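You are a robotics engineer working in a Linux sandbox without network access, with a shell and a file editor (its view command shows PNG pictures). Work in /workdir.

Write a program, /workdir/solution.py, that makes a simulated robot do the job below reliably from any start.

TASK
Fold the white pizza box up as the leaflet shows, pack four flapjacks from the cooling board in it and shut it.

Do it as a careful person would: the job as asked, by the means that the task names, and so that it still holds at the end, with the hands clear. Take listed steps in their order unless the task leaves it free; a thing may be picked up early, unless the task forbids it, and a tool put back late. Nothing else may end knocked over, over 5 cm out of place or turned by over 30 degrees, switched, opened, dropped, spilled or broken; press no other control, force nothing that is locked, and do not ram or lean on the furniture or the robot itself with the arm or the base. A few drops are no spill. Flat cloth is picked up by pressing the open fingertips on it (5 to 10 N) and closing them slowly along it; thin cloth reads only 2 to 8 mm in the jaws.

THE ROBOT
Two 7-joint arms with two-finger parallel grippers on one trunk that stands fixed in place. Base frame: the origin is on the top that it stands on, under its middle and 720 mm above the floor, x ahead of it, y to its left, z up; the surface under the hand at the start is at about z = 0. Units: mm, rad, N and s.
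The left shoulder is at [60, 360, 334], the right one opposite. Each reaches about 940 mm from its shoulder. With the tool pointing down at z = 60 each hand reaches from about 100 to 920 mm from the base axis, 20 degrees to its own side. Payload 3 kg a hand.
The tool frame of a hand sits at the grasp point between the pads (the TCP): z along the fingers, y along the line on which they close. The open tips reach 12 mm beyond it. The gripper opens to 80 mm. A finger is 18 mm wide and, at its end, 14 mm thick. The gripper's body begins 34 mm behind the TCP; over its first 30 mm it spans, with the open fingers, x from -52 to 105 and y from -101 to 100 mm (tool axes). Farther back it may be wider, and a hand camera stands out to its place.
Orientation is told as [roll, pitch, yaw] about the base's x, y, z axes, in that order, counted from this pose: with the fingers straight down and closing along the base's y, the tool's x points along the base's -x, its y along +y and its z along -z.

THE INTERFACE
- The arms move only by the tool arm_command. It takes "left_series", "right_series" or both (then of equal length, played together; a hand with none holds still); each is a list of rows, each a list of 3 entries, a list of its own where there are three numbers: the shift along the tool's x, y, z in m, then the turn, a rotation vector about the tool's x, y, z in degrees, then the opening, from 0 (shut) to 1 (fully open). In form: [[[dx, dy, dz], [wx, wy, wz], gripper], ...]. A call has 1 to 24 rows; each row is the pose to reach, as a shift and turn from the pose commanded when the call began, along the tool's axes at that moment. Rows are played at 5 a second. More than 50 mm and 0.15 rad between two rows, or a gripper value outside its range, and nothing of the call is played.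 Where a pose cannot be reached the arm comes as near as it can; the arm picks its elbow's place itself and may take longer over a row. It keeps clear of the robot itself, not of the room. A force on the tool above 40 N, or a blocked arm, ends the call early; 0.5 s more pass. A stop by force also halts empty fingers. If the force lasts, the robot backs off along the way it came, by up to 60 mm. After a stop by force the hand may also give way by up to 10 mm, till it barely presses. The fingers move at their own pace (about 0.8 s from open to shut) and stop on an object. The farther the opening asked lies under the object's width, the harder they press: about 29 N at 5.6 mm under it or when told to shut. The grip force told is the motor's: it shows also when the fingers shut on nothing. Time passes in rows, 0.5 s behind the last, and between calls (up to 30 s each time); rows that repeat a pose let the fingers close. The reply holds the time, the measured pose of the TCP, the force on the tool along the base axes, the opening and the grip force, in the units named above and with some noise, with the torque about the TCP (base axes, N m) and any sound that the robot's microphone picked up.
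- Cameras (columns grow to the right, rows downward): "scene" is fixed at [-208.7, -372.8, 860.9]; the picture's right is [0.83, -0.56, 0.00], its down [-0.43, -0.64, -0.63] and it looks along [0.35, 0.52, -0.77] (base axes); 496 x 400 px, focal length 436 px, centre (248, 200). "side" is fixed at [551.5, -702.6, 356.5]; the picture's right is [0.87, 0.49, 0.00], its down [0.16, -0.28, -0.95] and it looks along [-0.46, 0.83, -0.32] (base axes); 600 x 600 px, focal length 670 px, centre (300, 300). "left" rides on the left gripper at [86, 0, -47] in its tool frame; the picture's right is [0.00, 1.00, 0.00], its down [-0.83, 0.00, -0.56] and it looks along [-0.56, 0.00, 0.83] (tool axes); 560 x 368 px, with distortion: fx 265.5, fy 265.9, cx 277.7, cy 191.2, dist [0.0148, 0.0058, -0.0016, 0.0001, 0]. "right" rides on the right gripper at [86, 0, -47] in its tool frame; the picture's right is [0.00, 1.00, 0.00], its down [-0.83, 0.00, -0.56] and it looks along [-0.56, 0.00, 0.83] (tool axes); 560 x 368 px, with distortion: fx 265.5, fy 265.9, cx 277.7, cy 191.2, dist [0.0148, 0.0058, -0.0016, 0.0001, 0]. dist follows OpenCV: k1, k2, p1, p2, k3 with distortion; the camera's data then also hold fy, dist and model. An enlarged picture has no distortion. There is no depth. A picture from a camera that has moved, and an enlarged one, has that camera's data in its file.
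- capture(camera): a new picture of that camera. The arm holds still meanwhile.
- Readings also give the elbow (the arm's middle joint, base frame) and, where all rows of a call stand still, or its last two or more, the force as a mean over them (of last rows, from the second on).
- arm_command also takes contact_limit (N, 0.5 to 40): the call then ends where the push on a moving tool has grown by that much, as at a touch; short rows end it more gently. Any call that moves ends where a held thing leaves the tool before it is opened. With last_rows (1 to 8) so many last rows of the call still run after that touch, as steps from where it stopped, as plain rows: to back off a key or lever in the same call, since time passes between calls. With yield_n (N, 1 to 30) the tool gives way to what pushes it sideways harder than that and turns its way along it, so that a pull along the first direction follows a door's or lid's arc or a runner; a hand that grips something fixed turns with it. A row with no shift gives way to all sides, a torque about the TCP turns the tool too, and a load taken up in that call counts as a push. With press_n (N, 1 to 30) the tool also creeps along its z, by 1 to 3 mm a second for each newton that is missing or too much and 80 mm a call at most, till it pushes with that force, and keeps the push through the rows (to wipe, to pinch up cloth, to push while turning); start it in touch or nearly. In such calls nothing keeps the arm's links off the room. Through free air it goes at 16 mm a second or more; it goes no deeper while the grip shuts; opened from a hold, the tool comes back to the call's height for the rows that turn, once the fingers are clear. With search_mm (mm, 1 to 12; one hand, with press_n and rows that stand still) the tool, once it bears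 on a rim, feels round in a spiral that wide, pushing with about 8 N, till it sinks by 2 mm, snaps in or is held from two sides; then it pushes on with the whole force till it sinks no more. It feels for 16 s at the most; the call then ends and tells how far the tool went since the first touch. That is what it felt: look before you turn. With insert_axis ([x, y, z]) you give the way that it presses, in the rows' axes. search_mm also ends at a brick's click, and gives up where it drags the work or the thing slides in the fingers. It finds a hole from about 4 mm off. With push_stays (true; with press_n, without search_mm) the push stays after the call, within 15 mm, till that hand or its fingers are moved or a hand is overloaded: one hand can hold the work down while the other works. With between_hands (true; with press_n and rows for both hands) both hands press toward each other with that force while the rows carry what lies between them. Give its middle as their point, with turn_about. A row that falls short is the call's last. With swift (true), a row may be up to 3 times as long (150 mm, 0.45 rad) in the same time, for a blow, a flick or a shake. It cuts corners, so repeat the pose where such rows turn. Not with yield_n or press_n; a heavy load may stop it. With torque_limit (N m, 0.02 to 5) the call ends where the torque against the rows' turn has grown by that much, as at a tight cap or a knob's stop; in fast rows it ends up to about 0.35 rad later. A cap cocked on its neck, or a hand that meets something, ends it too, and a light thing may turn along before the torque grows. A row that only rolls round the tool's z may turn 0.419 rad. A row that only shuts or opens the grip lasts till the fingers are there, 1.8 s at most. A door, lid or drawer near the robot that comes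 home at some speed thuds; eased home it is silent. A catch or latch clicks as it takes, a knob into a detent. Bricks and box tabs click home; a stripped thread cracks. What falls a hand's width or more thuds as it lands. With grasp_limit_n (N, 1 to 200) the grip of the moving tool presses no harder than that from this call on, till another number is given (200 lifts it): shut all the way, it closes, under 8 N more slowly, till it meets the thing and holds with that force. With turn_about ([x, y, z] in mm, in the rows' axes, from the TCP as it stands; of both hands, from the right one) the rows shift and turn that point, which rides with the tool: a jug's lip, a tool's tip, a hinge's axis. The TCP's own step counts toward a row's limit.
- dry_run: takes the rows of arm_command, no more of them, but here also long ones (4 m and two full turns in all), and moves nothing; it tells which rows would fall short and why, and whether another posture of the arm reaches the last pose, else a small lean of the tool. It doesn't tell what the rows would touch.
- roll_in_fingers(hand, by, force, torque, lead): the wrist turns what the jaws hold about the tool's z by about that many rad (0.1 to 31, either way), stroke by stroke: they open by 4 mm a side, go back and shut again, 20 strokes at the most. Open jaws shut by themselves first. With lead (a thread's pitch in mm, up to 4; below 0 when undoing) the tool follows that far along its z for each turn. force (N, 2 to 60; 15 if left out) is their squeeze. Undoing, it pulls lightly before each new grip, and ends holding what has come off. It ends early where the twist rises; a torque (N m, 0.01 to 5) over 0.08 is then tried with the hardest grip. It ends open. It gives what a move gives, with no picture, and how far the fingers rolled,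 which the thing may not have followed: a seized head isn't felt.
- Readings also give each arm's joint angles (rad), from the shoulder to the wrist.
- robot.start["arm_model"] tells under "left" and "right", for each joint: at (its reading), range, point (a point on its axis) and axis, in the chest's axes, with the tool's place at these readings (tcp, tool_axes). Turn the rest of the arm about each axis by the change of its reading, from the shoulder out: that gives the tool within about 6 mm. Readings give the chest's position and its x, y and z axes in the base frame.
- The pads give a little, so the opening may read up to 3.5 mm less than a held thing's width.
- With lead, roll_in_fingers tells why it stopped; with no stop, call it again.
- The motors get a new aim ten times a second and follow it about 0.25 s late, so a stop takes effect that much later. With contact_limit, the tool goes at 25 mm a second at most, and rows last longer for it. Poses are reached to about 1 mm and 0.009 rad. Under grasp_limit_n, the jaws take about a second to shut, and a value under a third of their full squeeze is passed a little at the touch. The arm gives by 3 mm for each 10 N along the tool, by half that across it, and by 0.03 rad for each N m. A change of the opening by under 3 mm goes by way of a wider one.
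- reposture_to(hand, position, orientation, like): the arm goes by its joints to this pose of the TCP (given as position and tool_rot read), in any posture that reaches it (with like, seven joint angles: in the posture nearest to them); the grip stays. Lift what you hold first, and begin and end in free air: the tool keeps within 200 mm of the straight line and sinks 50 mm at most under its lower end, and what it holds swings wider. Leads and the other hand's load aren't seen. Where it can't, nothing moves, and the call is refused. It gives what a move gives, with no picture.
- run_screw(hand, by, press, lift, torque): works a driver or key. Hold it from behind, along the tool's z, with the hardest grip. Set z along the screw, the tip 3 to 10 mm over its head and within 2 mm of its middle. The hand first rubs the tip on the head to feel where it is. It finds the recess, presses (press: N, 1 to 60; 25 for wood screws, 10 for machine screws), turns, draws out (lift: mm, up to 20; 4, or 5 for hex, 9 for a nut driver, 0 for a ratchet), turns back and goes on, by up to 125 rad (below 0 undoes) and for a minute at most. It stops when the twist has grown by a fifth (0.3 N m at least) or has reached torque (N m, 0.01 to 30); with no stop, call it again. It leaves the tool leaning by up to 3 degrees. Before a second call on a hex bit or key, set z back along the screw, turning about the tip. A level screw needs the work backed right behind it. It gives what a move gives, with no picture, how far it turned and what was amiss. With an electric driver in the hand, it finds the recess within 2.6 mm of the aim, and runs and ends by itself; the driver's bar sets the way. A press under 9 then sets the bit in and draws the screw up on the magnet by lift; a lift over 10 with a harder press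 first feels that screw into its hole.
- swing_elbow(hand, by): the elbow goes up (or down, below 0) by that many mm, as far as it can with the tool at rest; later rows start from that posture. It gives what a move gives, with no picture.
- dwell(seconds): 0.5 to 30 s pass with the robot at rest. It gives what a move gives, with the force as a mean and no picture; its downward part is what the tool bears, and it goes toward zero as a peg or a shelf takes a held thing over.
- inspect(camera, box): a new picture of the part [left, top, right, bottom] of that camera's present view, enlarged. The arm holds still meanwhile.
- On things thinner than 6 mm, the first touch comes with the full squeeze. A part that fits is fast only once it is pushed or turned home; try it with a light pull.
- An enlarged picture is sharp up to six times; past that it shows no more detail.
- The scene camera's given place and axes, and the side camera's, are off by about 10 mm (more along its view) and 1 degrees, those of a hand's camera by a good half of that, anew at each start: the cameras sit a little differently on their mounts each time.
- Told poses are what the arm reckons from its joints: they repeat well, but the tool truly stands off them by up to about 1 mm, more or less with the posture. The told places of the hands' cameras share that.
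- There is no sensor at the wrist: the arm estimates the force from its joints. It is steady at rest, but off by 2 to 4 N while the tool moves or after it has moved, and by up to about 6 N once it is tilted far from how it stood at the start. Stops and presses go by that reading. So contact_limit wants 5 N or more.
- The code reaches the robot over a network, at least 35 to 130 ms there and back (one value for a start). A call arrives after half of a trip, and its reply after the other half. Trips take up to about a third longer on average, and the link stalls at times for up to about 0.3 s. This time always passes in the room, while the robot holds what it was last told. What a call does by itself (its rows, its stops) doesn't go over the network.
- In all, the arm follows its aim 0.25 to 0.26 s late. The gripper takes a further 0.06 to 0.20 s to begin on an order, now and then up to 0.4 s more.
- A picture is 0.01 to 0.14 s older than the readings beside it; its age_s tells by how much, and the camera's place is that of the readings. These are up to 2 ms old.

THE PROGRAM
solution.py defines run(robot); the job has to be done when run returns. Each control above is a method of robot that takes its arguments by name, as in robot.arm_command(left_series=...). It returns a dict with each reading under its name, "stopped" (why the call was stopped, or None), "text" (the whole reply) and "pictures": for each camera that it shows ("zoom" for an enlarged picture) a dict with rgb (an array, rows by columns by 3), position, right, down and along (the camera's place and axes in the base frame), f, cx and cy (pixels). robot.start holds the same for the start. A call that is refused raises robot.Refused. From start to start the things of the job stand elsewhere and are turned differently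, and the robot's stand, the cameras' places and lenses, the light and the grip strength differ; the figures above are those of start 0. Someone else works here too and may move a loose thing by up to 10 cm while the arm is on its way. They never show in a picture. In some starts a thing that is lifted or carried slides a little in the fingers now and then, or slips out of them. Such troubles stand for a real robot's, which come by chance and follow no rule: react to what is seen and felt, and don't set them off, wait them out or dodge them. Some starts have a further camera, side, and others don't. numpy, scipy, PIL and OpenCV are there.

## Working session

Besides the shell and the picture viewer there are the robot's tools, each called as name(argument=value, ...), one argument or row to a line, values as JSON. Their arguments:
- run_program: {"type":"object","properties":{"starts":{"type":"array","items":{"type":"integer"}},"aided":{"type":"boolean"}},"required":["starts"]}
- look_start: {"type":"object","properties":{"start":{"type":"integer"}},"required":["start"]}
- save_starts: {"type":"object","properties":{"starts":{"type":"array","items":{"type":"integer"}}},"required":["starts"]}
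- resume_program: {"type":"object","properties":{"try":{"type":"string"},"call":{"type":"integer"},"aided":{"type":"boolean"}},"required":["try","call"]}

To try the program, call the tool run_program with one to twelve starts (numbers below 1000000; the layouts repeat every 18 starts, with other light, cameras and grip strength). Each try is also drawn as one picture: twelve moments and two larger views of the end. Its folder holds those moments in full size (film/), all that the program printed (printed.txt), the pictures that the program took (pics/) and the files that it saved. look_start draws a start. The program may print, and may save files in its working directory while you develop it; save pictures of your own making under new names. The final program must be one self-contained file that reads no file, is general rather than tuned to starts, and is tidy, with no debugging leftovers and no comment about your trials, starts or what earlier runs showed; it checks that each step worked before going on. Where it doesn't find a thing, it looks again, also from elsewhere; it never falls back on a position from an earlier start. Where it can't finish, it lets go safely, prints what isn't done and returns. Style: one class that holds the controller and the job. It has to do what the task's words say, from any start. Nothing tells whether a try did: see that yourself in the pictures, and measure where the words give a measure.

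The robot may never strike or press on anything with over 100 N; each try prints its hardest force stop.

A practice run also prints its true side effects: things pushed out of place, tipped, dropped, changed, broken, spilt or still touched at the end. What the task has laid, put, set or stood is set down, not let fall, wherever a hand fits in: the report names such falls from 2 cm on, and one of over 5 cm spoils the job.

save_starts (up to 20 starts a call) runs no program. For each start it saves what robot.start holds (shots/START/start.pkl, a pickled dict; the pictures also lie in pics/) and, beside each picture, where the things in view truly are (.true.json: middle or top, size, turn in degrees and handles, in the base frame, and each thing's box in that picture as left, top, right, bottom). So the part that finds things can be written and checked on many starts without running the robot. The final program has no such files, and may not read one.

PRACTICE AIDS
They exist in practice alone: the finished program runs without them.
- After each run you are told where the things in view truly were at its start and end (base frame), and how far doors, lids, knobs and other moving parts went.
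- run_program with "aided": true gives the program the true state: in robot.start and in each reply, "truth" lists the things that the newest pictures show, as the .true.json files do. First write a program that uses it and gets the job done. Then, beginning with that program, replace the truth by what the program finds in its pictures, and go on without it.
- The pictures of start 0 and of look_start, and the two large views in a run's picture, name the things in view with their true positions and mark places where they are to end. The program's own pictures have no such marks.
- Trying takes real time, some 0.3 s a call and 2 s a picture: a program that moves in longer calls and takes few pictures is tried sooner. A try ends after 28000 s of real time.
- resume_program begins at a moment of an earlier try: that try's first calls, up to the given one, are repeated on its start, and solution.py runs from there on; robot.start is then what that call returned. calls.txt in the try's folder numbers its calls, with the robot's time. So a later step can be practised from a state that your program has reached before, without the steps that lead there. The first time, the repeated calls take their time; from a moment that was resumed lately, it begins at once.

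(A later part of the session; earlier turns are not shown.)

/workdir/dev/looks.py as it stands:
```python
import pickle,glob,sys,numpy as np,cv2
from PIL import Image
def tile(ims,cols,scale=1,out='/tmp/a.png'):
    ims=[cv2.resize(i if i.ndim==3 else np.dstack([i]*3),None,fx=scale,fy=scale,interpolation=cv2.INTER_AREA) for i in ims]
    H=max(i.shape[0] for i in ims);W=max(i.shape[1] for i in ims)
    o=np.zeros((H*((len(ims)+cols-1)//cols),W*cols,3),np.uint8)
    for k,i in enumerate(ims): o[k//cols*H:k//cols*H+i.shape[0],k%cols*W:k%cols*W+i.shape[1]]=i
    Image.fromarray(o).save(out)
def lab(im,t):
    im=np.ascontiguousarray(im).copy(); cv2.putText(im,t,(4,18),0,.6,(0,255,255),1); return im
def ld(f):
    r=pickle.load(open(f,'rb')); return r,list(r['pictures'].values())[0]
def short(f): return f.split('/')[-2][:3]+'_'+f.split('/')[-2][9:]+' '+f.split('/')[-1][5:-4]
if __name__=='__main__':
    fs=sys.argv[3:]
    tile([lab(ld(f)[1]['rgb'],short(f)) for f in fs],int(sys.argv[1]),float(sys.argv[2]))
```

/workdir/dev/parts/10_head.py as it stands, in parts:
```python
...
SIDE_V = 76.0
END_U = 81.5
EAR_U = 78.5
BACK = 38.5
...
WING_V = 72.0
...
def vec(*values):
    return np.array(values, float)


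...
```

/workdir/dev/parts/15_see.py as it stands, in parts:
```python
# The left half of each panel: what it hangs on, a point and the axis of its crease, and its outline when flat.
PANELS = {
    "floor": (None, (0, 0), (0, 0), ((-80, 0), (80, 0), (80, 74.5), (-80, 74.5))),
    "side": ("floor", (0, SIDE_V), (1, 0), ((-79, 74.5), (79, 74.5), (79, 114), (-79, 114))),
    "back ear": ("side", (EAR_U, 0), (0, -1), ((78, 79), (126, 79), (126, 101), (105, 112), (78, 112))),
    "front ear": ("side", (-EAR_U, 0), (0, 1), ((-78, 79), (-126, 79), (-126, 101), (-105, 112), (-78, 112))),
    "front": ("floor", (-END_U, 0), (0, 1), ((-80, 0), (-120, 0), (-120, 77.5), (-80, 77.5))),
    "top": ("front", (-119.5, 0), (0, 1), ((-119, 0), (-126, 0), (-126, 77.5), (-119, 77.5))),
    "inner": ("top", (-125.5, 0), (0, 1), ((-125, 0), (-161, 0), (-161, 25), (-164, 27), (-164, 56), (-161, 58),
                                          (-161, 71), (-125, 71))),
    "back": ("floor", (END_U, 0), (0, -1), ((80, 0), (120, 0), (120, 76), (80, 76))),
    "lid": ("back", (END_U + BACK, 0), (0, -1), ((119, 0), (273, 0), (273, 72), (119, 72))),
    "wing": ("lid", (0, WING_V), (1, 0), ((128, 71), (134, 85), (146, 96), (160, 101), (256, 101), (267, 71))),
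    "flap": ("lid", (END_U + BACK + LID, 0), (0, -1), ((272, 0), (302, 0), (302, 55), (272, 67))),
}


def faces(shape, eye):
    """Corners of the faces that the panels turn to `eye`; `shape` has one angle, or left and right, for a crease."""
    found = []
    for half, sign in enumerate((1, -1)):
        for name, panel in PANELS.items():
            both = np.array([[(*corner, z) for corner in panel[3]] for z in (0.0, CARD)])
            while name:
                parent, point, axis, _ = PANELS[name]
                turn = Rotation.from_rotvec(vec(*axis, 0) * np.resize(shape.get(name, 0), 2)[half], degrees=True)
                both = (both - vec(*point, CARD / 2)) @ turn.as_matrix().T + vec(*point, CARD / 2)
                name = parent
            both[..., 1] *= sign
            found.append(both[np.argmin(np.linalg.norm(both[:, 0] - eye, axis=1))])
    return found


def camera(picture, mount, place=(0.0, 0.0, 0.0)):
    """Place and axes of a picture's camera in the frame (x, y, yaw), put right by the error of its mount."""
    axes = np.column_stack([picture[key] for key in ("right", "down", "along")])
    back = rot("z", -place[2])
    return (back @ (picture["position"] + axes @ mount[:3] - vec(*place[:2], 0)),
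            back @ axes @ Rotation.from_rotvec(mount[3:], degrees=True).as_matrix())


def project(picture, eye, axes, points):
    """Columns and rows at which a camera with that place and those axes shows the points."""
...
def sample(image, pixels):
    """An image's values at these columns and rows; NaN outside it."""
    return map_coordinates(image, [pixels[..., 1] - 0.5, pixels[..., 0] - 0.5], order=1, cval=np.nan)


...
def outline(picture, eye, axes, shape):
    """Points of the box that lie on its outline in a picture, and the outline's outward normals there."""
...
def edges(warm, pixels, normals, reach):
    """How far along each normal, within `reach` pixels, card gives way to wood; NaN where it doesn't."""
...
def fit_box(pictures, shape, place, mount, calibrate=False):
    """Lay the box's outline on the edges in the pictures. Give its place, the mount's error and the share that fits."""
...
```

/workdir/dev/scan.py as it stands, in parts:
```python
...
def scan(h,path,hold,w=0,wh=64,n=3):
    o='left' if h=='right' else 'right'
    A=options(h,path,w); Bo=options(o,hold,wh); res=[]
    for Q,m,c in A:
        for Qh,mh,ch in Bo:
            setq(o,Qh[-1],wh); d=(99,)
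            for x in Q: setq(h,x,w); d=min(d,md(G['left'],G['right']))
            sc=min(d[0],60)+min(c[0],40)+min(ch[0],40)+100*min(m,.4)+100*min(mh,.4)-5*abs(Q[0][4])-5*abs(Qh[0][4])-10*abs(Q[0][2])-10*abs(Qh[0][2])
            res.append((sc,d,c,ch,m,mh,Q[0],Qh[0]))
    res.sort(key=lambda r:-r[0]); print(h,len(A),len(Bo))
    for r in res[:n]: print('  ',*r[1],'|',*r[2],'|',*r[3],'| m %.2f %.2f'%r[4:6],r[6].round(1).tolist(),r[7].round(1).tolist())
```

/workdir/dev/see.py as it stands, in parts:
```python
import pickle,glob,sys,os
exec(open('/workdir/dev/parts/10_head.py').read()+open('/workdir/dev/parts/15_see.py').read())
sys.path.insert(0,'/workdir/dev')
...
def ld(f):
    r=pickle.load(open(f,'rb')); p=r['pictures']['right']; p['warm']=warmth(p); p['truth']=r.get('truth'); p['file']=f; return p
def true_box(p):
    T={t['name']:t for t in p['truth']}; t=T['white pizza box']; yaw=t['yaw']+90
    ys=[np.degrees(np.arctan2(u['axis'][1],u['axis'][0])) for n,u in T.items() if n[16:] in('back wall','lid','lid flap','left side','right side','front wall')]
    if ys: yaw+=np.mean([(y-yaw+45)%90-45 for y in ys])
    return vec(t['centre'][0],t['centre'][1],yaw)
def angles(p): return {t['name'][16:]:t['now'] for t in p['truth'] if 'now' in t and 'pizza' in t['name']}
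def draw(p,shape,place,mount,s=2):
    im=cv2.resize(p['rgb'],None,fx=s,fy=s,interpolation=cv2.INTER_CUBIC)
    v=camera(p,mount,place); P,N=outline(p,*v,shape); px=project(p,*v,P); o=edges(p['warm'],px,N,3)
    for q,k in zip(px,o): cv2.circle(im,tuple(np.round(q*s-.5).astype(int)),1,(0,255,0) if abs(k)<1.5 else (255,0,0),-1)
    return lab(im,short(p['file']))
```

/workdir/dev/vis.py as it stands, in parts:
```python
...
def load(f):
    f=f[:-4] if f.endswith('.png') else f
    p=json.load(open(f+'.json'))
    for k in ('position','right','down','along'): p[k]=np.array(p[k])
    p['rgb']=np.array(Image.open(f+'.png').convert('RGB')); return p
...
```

View /tmp/a.png

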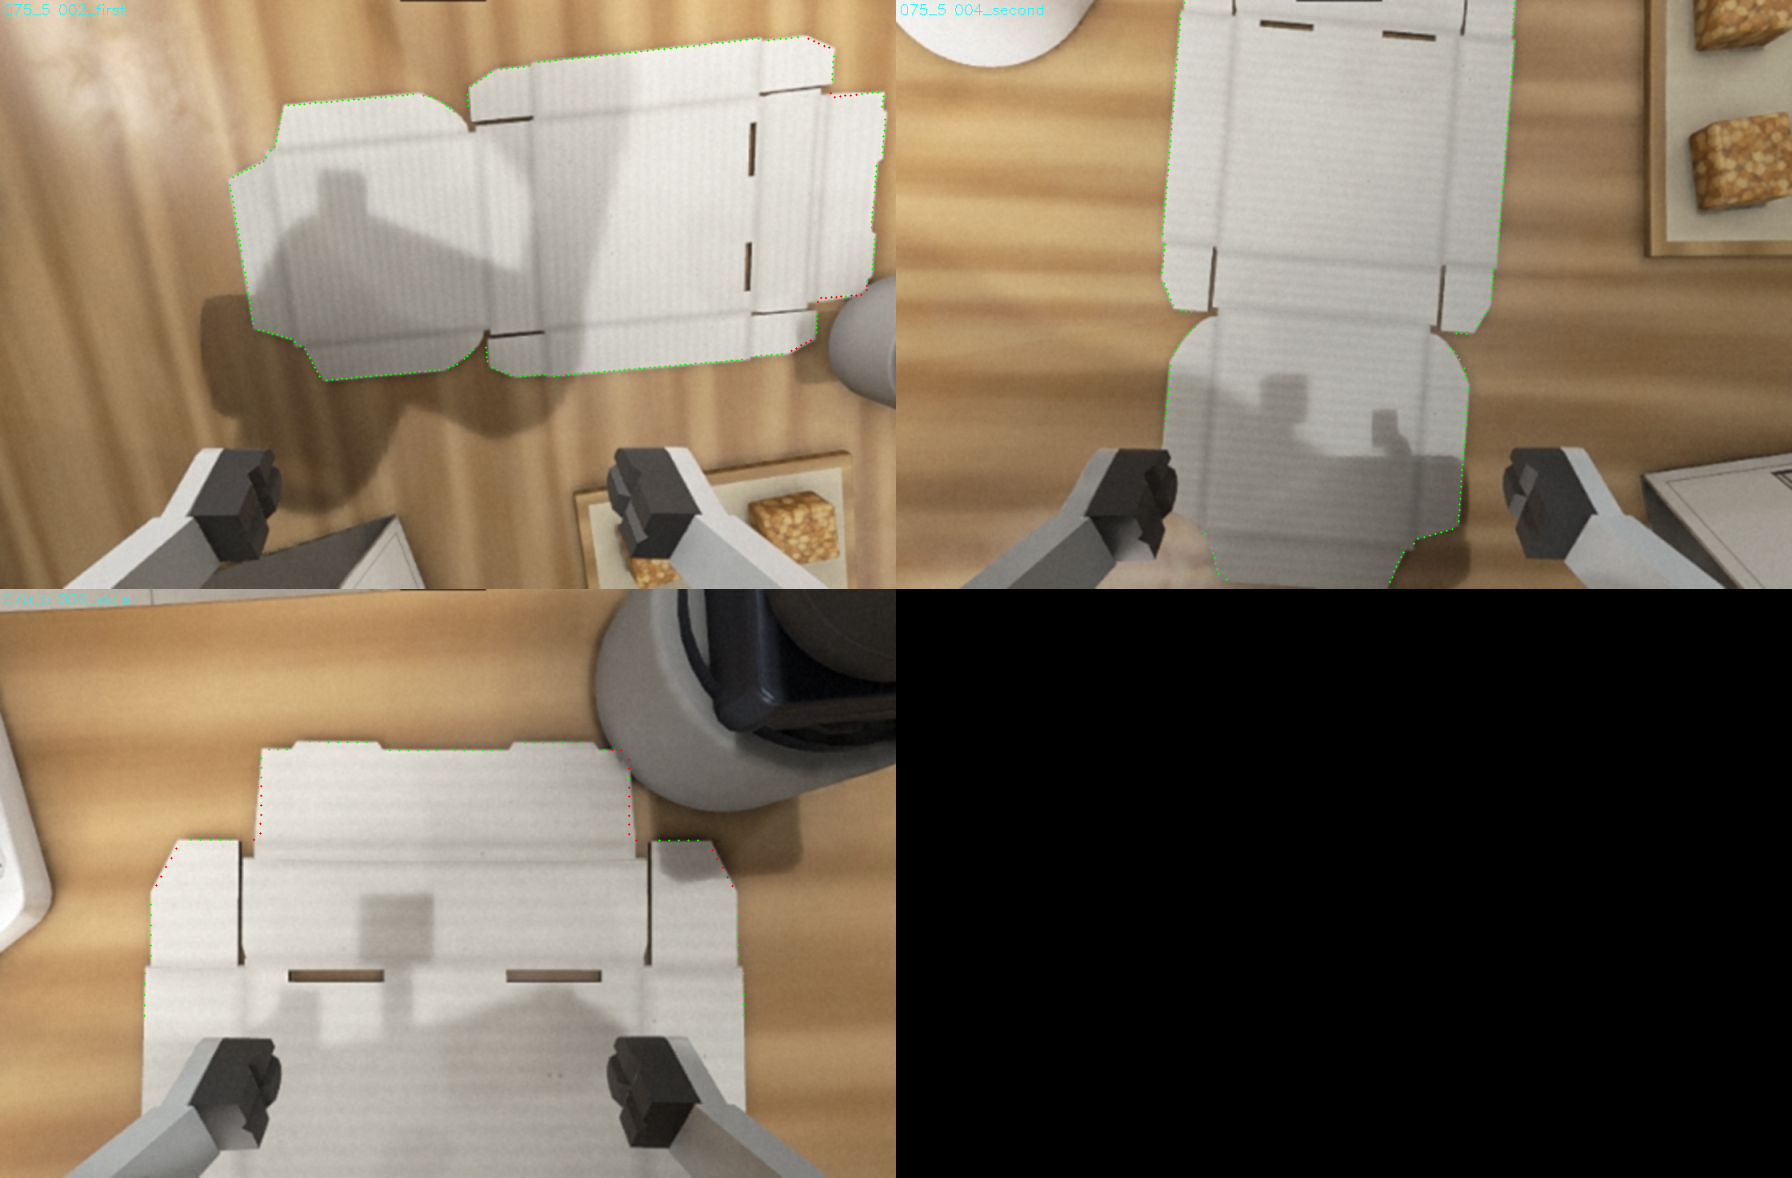

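```bash
cat > /tmp/t2.py <<'E'
import sys; sys.path.insert(0,'/workdir/dev')
from see import *
from collections import defaultdict
acc=defaultdict(list)
for d in sorted(glob.glob('/workdir/runs/0[67]*')):
    fs=sum([glob.glob(d+'/look_*_%s.pkl'%n) for n in('first','second','slots')],[])
    if len(fs)<3: continue
    P=[ld(f) for f in fs]; t=true_box(P[0])
    pl,m,sh,b,M=fit_box(P,{},t,np.zeros(6),True)
    items=[(p,pl,b) for p in P]
    for f in sorted(glob.glob(d+'/look_*_flat.pkl')):
        p=ld(f); t=true_box(p); pl2,_,sh,b2,_=fit_box([p],{},t,m); items.append((p,pl2,b2)); print(short(f),pl2-t,'%.2f %.2f'%(sh,b2),end=' | ')
    print()
    for p,pl,b in items:
        v=camera(p,m,pl); X,N=outline(p,*v,{}); px=project(p,*v,X); o=edges(p['warm'],px,N,6)-b
        J=np.stack([project(p,*v,X+e)-px for e in np.eye(3)[:2]],-1); g=np.einsum('ni,nij->nj',N,J); k=np.linalg.norm(g,axis=1)
        for x,oo in zip(X,o/k):
            if np.isfinite(oo): acc[(round(x[0]),abs(round(x[1])))].append(oo)
print(' '.join('(%d,%d):%.1f'%(*k,np.median(v)) for k,v in list(sorted(acc.items()))[::2]))
E
python3 /tmp/t2.py
```

```text
064_10 014_flat [-0.7  0.9  0.3] 0.86 1.18 | 
064_12 014_flat [-2.   0.3  0.2] 0.89 1.28 | 
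064_3 014_flat [ 0.  -0.6  0.2] 0.88 0.84 | 
064_5 014_flat [-1.9 -0.5 -0.2] 0.89 0.64 | 
064_6 014_flat [-3.  -0.5  0.2] 0.95 0.89 | 
064_9 014_flat [-0.8  1.   0.2] 0.83 1.15 | 
066_10 014_flat [-0.7  0.6 -0.3] 0.86 1.09 | 066_10 017_flat [ 0.1  0.9 -0.3] 0.71 1.15 | 
066_11 014_flat [-1.3  0.8  0.1] 0.90 0.59 | 066_11 017_flat [-1.4  0.8  0.1] 0.86 0.76 | 
066_5 014_flat [-2.1  0.3 -0. ] 0.88 0.72 | 066_5 017_flat [-1.1  0.9 -0.1] 0.69 1.05 | 
066_9 014_flat [-1.   0.6 -0.3] 0.86 1.00 | 066_9 017_flat [-0.8  0.4 -0.3] 0.69 1.11 | 
072_11 013_flat [-1.5  0.   0.1] 0.87 0.75 | 072_11 016_flat [-1.1 -0.   0. ] 0.74 1.02 | 
072_5 014_flat [-1.6 -0.4 -0.2] 0.87 0.70 | 072_5 017_flat [-1.5  0.2 -0.2] 0.74 1.00 | 
072_9 014_flat [-1.1  1.  -0.1] 0.85 0.88 | 072_9 017_flat [-1.   0.9 -0.1] 0.72 1.12 | 
075_13 013_flat [-0.7 -0.1  0.1] 0.86 0.75 | 075_13 016_flat [0.1 0.1 0.1] 0.70 0.59 | 
075_15 013_flat [-1.5 -0.4 -0.2] 0.87 1.40 | 075_15 016_flat [-1.2 -0.8 -0.2] 0.74 0.61 | 
075_5 014_flat [-1.5 -0.5 -0.1] 0.87 0.85 | 075_5 017_flat [-1.5  0.2 -0.1] 0.75 1.04 | 
(-164,31):-0.0 (-164,38):-0.0 (-164,45):-0.0 (-164,52):-0.0 (-161,7):0.0 (-161,14):0.0 (-161,21):0.0 (-161,64):0.0 (-157,71):-0.3 (-150,71):0.3 (-143,71):0.9 (-136,71):1.4 (-129,71):1.9 (-126,83):-0.3 (-126,90):-0.2 (-126,97):-0.2 (-119,105):0.8 (-112,108):0.7 (-101,112):0.0 (-93,112):-0.1 (-86,112):-0.1 (-75,114):-0.3 (-67,114):-0.2 (-59,114):-0.2 (-51,114):-0.0 (-43,114):-0.1 (-36,114):-0.1 (-28,114):-0.0 (-20,114):-0.0 (-12,114):-0.0 (-4,114):-0.0 (4,114):-0.1 (12,114):-0.1 (20,114):-0.1 (28,114):-0.1 (36,114):-0.1 (43,114):-0.1 (51,114):-0.1 (59,114):-0.1 (67,114):-0.2 (75,114):-0.3 (86,112):-0.2 (93,112):-0.2 (101,112):-0.1 (112,108):-0.1 (119,105):0.0 (122,103):0.0 (126,83):-1.5 (126,90):-1.7 (126,97):-1.7 (130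,74):1.6 (132,82):1.1 (139,89):-0.1 (144,94):-1.0 (153,98):-0.5 (164,101):0.3 (172,101):0.4 (179,101):0.4 (187,101):0.3 (195,101):0.3 (202,101):0.3 (210,101):0.3 (218,101):0.2 (225,101):0.2 (233,101):0.3 (241,101):0.2 (248,101):0.2 (257,97):-1.0 (260,90):-0.8 (263,82):-0.6 (266,75):-0.4 (273,68):0.1 (279,64):0.0 (285,62):0.2 (292,59):0.2 (299,56):0.2 (302,8):0.2 (302,16):0.3 (302,24):0.3 (302,31):0.3 (302,39):0.3 (302,47):0.3
```

```bash
cd /workdir/dev; python3 - <<'E'
s=open('parts/15_see.py').read()
s=s.replace("((78, 79), (126, 79), (126, 101), (105, 112), (78, 112))","((78, 79), (124.3, 79), (124.3, 102), (105, 112), (78, 112))")
s=s.replace("(-126, 101), (-105, 112)","(-126, 102), (-106.5, 112)")
s=s.replace("(-161, 71), (-125, 71)","(-161, 70.4), (-125, 73.2)")
s=s.replace("((128, 71), (134, 85), (146, 96), (160, 101), (256, 101), (267, 71))","((126, 71), (133.3, 85), (146.5, 95), (161, 101.3), (254.7, 101.3),\n                                          (266.7, 71))")
open('parts/15_see.py','w').write(s)
E
cat > /tmp/t3.py <<'E'
import sys; sys.path.insert(0,'/workdir/dev')
from see import *
U,V=np.meshgrid(np.arange(-175,315,.25),np.arange(-125,125,.25)); X=np.dstack([U,V,0*U+3])
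S=[];out={}
for d in sorted(glob.glob('/workdir/runs/0[67]*')):
    fs=sum([glob.glob(d+'/look_*_%s.pkl'%n) for n in('first','second','slots')],[])
    if len(fs)<3: continue
    P=[ld(f) for f in fs]; t=true_box(P[0])
    pl,m,sh,b,M=fit_box(P,{},t,np.zeros(6),True); out[d]=m
    print(d[-11:],pl-t,m[:3],np.round(m[3:],2)*10,'%.2f b%.2f'%(sh,b),end=' ')
    items=[(p,pl,b) for p in P]
    for f in sorted(glob.glob(d+'/look_*_flat.pkl')):
        p=ld(f); t=true_box(p); pl2,_,sh,b2,_=fit_box([p],{},t,m); items.append((p,pl2,b2)); print(pl2-t,'%.2f'%(sh),end=' | ')
    print()
    for p,pl,b in items:
        g=np.log(p['rgb'][...,2].astype(np.float32)+8)+0*p['warm']
        S.append(sample(g,project(p,*camera(p,m,pl),X)).astype(np.float32)); S[-1]-=np.nanmedian(S[-1][300:700,400:1600])
pickle.dump(out,open('/workdir/dev/mounts.pkl','wb'))
A=np.nanmean(S,0)
pr=np.nanmean([np.diff(np.nanmean(s[420:580],0)) for s in S],0); pr=np.nancumsum(pr)
from scipy.ndimage import gaussian_filter1d as G
hp=G(pr,4)-G(pr,40)
from scipy.signal import find_peaks
k,_=find_peaks(-hp,height=.015); print(U[0,k]+.25,hp[k]*100)
pr=np.nancumsum(np.nanmean([np.diff(np.nanmean(s[630:700],0)) for s in S],0)); print(np.c_[U[0,384:428:2]+.25,pr[384:428:2]*100].T)
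tile([np.clip(np.nan_to_num(A)*250+170,0,255).astype(np.uint8)],1,.9)
E
python3 /tmp/t3.py 2>/dev/null
```

```text
064_start10 [-0.5  0.3  0.2] [-5.4  5.7 11.6] [ 3.3 -3.4 -0.8] 0.83 b1.07 [-0.6  0.9  0.2] 0.96 | 
064_start12 [-0.3  0.7  0.1] [ 5.   2.2 12.5] [-0.5 -2.5 -4.2] 0.85 b1.33 [-1.8  0.5  0.2] 0.96 | 
/064_start3 [-0.  -0.1 -0.1] [-3.  -2.3 -1.4] [ 2.8 -4.3 -3.3] 0.75 b1.01 [ 0.1 -0.5  0.2] 0.96 | 
/064_start5 [-1.1 -0.4 -0.2] [-0.7  1.2 -3.8] [3.1 4.2 0.9] 0.89 b0.88 [-1.6 -0.6 -0.2] 0.97 | 
/064_start6 [-0.9 -0.4  0. ] [ 3.8  3.4 -1. ] [ 1.5  1.1 -0. ] 0.73 b0.92 [-2.8 -0.4  0.2] 0.97 | 
/064_start9 [-0.4  0.6  0. ] [-3.9  1.4  3.3] [-6.3  1.3 -0.4] 0.90 b1.12 [-0.7  1.   0.2] 0.96 | 
066_start10 [-0.5  0.3  0.2] [-5.5  5.7 11.6] [ 3.4 -3.2 -0.7] 0.82 b1.08 [-0.5  0.7 -0.3] 0.97 | [ 0.1  0.9 -0.3] 0.94 | 
066_start11 [-1.1  0.3 -0.1] [ 0.6  2.7 -3.1] [-0.1 -2.1  4.3] 0.89 b0.81 [-1.1  0.8  0.1] 0.95 | [-1.   0.8  0.2] 0.93 | 
/066_start5 [-1.  -0.3 -0.1] [-0.9  1.1 -3.9] [2.5 4.5 0.1] 0.90 b0.89 [-1.9  0.3 -0. ] 0.97 | [-1.   0.9 -0.1] 0.93 | 
/066_start9 [-0.7  0.4 -0. ] [-4.3  1.4  3.4] [-5.4  1.7  0.7] 0.90 b1.15 [-0.9  0.6 -0.3] 0.97 | [-0.5  0.3 -0.3] 0.93 | 
072_start11 [-1.1  0.4 -0. ] [ 0.7  2.8 -3.3] [-0.  -1.8  3.1] 0.90 b0.87 [-1.3  0.1  0.1] 0.97 | [-0.8 -0.   0.1] 0.94 | 
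/072_start5 [-1.2 -0.3 -0.2] [-0.5  0.9 -3.9] [2.6 4.1 1.3] 0.90 b0.88 [-1.3 -0.4 -0.2] 0.97 | [-1.2  0.2 -0.2] 0.94 | 
/072_start9 [-0.6  0.6 -0. ] [-4.   1.6  3.5] [-5.2  1.6  1.5] 0.90 b1.08 [-1.  1. -0.] 0.97 | [-0.6  0.9 -0. ] 0.94 | 
075_start13 [-0.3 -0.5 -0.1] [0.  1.3 3.2] [ 6.1 -2.7 -0.1] 0.70 b0.84 [-0.6 -0.   0.1] 0.97 | [0.3 0.1 0.1] 0.93 | 
075_start15 [-1.  -0.2 -0. ] [-0.5  1.2 -3.8] [ 1.4 -2.5  2.3] 0.92 b1.11 [-1.4 -0.4 -0.2] 0.97 | [-1.  -0.9 -0.2] 0.93 | 
/075_start5 [-1.1 -0.3 -0.2] [-0.6  1.1 -3.9] [2.9 4.1 1.1] 0.90 b0.88 [-1.3 -0.5 -0.1] 0.97 | [-1.1  0.2 -0.1] 0.94 | 
[-164.2 -125.  -117.8  -80.5   82.8  120.8  194.   201.2  208.   272.5  305.8] [-31.7  -4.3  -4.3  -6.8  -5.9  -4.9  -1.6  -2.2  -2.   -7.  -27.4]
[[-78.8 -78.2 -77.8 -77.2 -76.8 -76.2 -75.8 -75.2 -74.8 -74.2 -73.8 -73.2 -72.8 -72.2 -71.8 -71.2 -70.8 -70.2 -69.8 -69.2 -68.8 -68.2]
 [ 53.4  53.4  51.8  45.7  30.8   3.4 -26.7 -48.3 -55.9 -52.2 -43.1 -32.1 -19.5  -2.5  19.5  39.8  48.1  50.7  51.1  50.8  50.1  49.7]]
```

View /tmp/a.png

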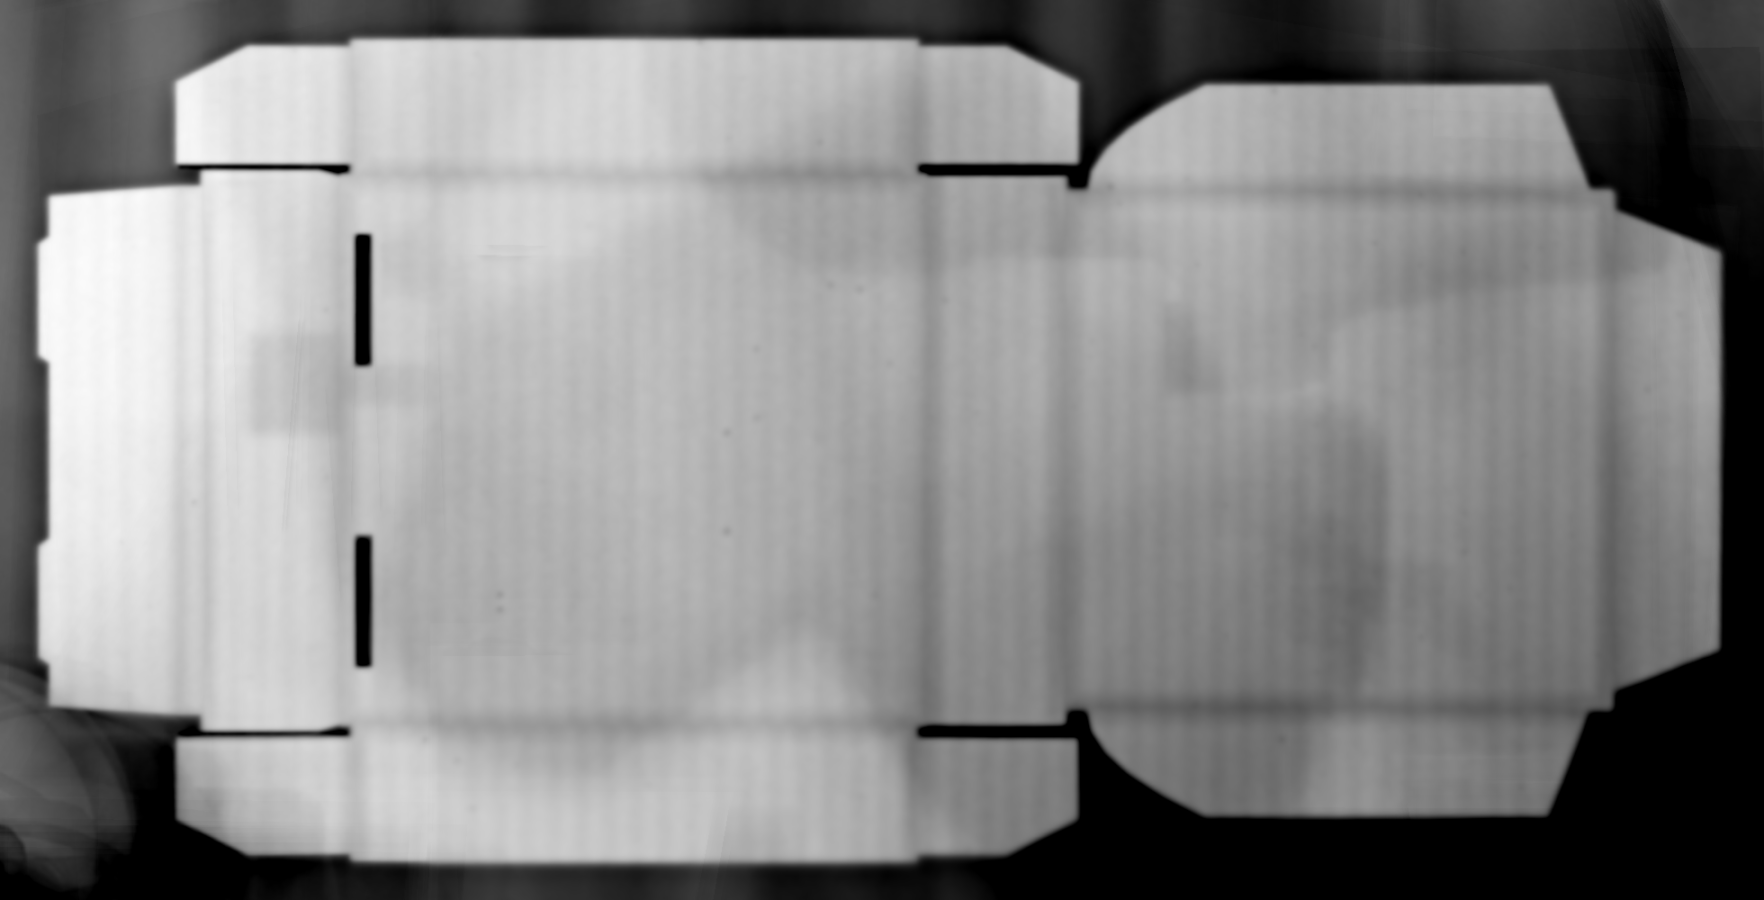

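```bash
cd /workdir/dev; python3 - <<'E'
s=open('parts/15_see.py').read()
a=s.index('PANELS = {'); b=s.index('def faces')
s=s[:a]+'''PANELS = {
    "floor": (None, (0, 0), (0, 0), ((-80, 0), (80, 0), (80, 74.5), (-80, 74.5))),
    "side": ("floor", (0, SIDE_V), (1, 0), ((-79, 74.5), (79, 74.5), (79, 114), (-79, 114))),
    "back ear": ("side", (EAR_U, 0), (0, -1), ((78, 79), (123.2, 79), (123.2, 102), (104, 112), (78, 112))),
    "front ear": ("side", (-EAR_U, 0), (0, 1), ((-78, 79), (-127, 79), (-127, 102), (-107.6, 112), (-78, 112))),
    "front": ("floor", (-END_U, 0), (0, 1), ((-80, 0), (-120.5, 0), (-120.5, 77.5), (-80, 77.5))),
    "top": ("front", (-119.5, 0), (0, 1), ((-119, 0), (-126, 0), (-126, 73.5), (-119, 73.5))),
    "inner": ("top", (-125.5, 0), (0, 1), ((-125, 0), (-162, 0), (-162, 25), (-165, 27), (-165, 56), (-162, 58),
                                          (-162, 70.4), (-125, 73.2))),
    "back": ("floor", (END_U, 0), (0, -1), ((80, 0), (120.5, 0), (120.5, 76), (80, 76))),
    "lid": ("back", (END_U + BACK, 0), (0, -1), ((119, 0), (272, 0), (272, 72), (119, 72))),
    "wing": ("lid", (0, WING_V), (1, 0), ((125, 71), (132, 85), (145.5, 95), (160, 101.3), (253.6, 101.3),
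                                          (265.6, 71))),
    "flap": ("lid", (271.5, 0), (0, -1), ((271, 0), (301.2, 0), (301.2, 55), (271, 67))),
}


'''+s[b:]
open('parts/15_see.py','w').write(s)
E
sed -i '/^A=np.nanmean/,$d' /tmp/t3.py; python3 /tmp/t3.py 2>/dev/null | cut -c1-140 | sed -n '1,6p;14,16p'
cat > /tmp/t4.py <<'E'
import sys; sys.path.insert(0,'/workdir/dev')
from see import *
MM=pickle.load(open('/workdir/dev/mounts.pkl','rb'))
E={'side':85,'back ear':80,'front ear':80}; T={**E,'side':90,'front ear':90,'front':90,'top':90,'inner':90}
O={**T,'back':20,'lid':30,'wing':55,'flap':48}
SH={'left_side':{'side':(90,0)},'right_side':{'side':90},'back_ears':{'side':86,'back ear':80},'front_ears':E,'front':T,'empty':O,'packed':O}
ims=[]
for n,shape in SH.items():
    print(n,end=': ')
    for d,m in MM.items():
        for f in sorted(glob.glob(d+'/look_*_%s.pkl'%n))[:1]:
            p=ld(f)
            try: t=true_box(p)
            except KeyError: continue
            pl,_,sh,b,_=fit_box([p],shape,t+vec(3,3,1),m); print(d[-11:].replace('start',''),pl-t,'%.2f'%sh,end=' | ')
            im=draw(p,shape,pl,m)
    print(); print(angles(p)); ims.append(im)
tile(ims[1:],2,.8)
E
python3 /tmp/t4.py
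```

```text
064_start10 [0.5 0.4 0.2] [-5.2  5.6 11.6] [ 3.1 -3.6 -0.7] 0.83 b1.05 [0.4 0.9 0.2] 0.97 | 
064_start12 [0.7 0.7 0.1] [ 5.1  2.1 12.5] [-0.7 -2.6 -4.1] 0.86 b1.31 [-0.8  0.5  0.2] 0.96 | 
/064_start3 [ 0.9 -0.  -0.1] [-3.  -2.4 -1.4] [ 2.6 -4.3 -3.4] 0.75 b1.00 [ 1.1 -0.5  0.3] 0.97 | 
/064_start5 [-0.1 -0.5 -0.2] [-0.7  1.3 -3.8] [3.2 4.1 1. ] 0.89 b0.87 [-0.6 -0.6 -0.2] 0.97 | 
/064_start6 [ 0.  -0.4 -0. ] [ 3.9  3.3 -1. ] [ 1.4  1.  -0. ] 0.76 b0.91 [-1.8 -0.3  0.2] 0.97 | 
/064_start9 [0.6 0.5 0. ] [-3.9  1.4  3.3] [-6.1  1.3 -0.4] 0.90 b1.10 [0.3 0.9 0.2] 0.97 | 
075_start13 [ 0.6 -0.5 -0.1] [0.1 1.2 3.2] [ 6.  -2.8 -0.1] 0.69 b0.83 [0.4 0.  0.1] 0.97 | [1.2 0.1 0.1] 0.94 | 
075_start15 [-0.1 -0.2 -0. ] [-0.4  1.1 -3.8] [ 1.2 -2.6  2.4] 0.93 b1.09 [-0.4 -0.4 -0.2] 0.97 | [-0.1 -0.9 -0.2] 0.94 | 
/075_start5 [-0.1 -0.4 -0.2] [-0.5  1.2 -3.9] [3.1 4.  1.1] 0.90 b0.88 [-0.3 -0.5 -0.1] 0.97 | [-0.1  0.2 -0.1] 0.94 | 
left_side: 064_12 [ 0.3  2.1 -0.3] 0.81 | /064_3 [ 1.   1.2 -0.2] 0.83 | /064_6 [-0.   2.1  0.1] 0.82 | 066_10 [0.4 0.5 0.1] 0.80 | 066_11 [-0.6  0.4 -0. ] 0.85 | /066_9 [ 1.2  1.1 -0.5] 0.84 | 072_11 [-0.7  0.7 -0.2] 0.85 | /072_5 [-0.1  0.8 -0.3] 0.86 | /072_9 [ 1.4  1.6 -0.2] 0.83 | 075_13 [ 1.   0.2 -0.1] 0.83 | 075_15 [-0.1 -0.1  0.1] 0.85 | /075_5 [-0.7  1.1 -0.1] 0.86 | 
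{'left side': 87.6, 'left front ear': -14.5, 'right back ear': 0.2, 'left back ear': -14.5, 'front wall': 0.2, 'back wall': 0.2, 'wall top': -0.0, 'right side': 0.3, 'inner wall': -0.0, 'right lid wing': 0.0}
right_side: /064_3 [ 0.3  2.1 -0.6] 0.59 | /064_6 [-0.2  2.8 -0.5] 0.62 | 066_10 [ 1.1  2.8 -0.2] 0.73 | 066_11 [-0.3  1.4 -0.4] 0.75 | /066_9 [ 0.5  2.2 -0.4] 0.78 | 072_11 [-0.3  1.1  0.1] 0.69 | /072_5 [-0.6  1.7 -0.1] 0.66 | /072_9 [ 0.2  2.3 -0.7] 0.80 | 075_13 [ 1.4  0.6 -0.5] 0.74 | 075_15 [-0.2  0.2 -0.4] 0.69 | /075_5 [-0.4  1.7 -0.6] 0.76 | 
{'left front ear': -14.5, 'front wall': 0.2, 'wall top': -0.0, 'inner wall': -0.0, 'right back ear': -23.7, 'left side': 87.5, 'right front ear': -23.7, 'right side': 89.8, 'back wall': 0.1, 'right lid wing': 0.0}
back_ears: /064_3 [-0.1 -0.2 -0.2] 0.80 | /064_6 [-1.1  0.6 -0. ] 0.77 | 066_10 [0.1 0.  0. ] 0.73 | 066_11 [-0.7  0.2  0.1] 0.75 | /066_9 [ 0.3  0.2 -0. ] 0.78 | 072_11 [-2.3 -0.5  0.1] 0.81 | /072_5 [-2.1 -1.2  0.3] 0.78 | /072_9 [-1.   1.1 -0.6] 0.81 | 075_13 [-0.8  0.  -0.3] 0.84 | 075_15 [-0.2 -0.9 -0.1] 0.59 | /075_5 [-2.1 -0.4 -0.3] 0.84 | 
{'front wall': -0.1, 'wall top': 0.5, 'inner wall': -0.0, 'left front ear': -14.5, 'right front ear': -23.7, 'left back ear': 80.9, 'right back ear': 79.7, 'back wall': 0.0, 'right side': 85.7, 'left side': 82.9}
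front_ears: /064_3 [-0.5  0.3 -0.2] 0.47 | /064_6 [-1.2  0.5  0.4] 0.37 | 066_10 [-0.5  0.2  0.1] 0.40 | 066_11 [-1.9 -0.  -0.1] 0.42 | /066_9 [-1.   0.1 -0.2] 0.42 | 072_11 [-1.9 -0.7 -0. ] 0.66 | /072_9 [-1.5 -0.5 -0.5] 0.69 | 075_13 [-1.  -0.4 -0.2] 0.88 | 075_15 [-1.6 -1.   0.3] 0.43 | /075_5 [-1.3 -1.   0.3] 0.86 | 
{'inner wall': -0.0, 'wall top': 0.5, 'front wall': -0.0, 'right front ear': 82.4, 'left front ear': 79.9, 'right back ear': 79.7, 'right side': 84.8, 'left back ear': 80.9, 'back wall': -0.0, 'left side': 84.5}
front: /064_3 [ 1.3  1.8 -0.5] 0.51 | /064_6 [ 0.2  2.2 -0.2] 0.57 | 066_10 [ 1.   2.4 -0.5] 0.50 | /066_9 [ 1.1  2.3 -0.6] 0.60 | 072_11 [-0.9  1.8 -0. ] 0.74 | /072_9 [ 0.1  1.7 -0.8] 0.63 | 075_13 [ 0.6  1.4 -0.7] 0.54 | 075_15 [-0.4 -0.3 -0.3] 0.50 | /075_5 [-0.7  1.  -0.5] 0.49 | 
{'left front ear': 89.5, 'inner wall': 110.0, 'front wall': 90.0, 'wall top': 70.2, 'left side': 88.5, 'right front ear': 89.5, 'right back ear': 79.5, 'right side': 89.7, 'right lid wing': 0.1, 'back wall': 0.0}
empty: 066_10 [ 0.3 -1.4 -0.1] 0.41 | /066_9 [1.8 0.5 0. ] 0.34 | 075_13 [ 1.1 -0.4  0.2] 0.70 | 075_15 [-1.   3.  -0.1] 0.45 | 
{'left side': 88.3, 'wall top': 79.8, 'left front ear': 89.4, 'inner wall': 99.0, 'left back ear': 81.8, 'front wall': 89.2, 'back wall': 15.3, 'lid': 23.3, 'left lid wing': 1.3, 'right side': 0.2}
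packed: 066_10 [ 0.1 -0.9 -0.2] 0.38 | /066_9 [1.4 1.2 0.4] 0.26 | 075_13 [ 0.9 -0.6  0.2] 0.65 | 075_15 [-2.2  2.7 -0. ] 0.46 | 
{'left side': 88.3, 'wall top': 79.8, 'left front ear': 89.4, 'inner wall': 99.0, 'left back ear': 81.8, 'front wall': 89.2, 'back wall': 15.3, 'lid': 23.3, 'left lid wing': 1.3, 'right side': 0.2}
```

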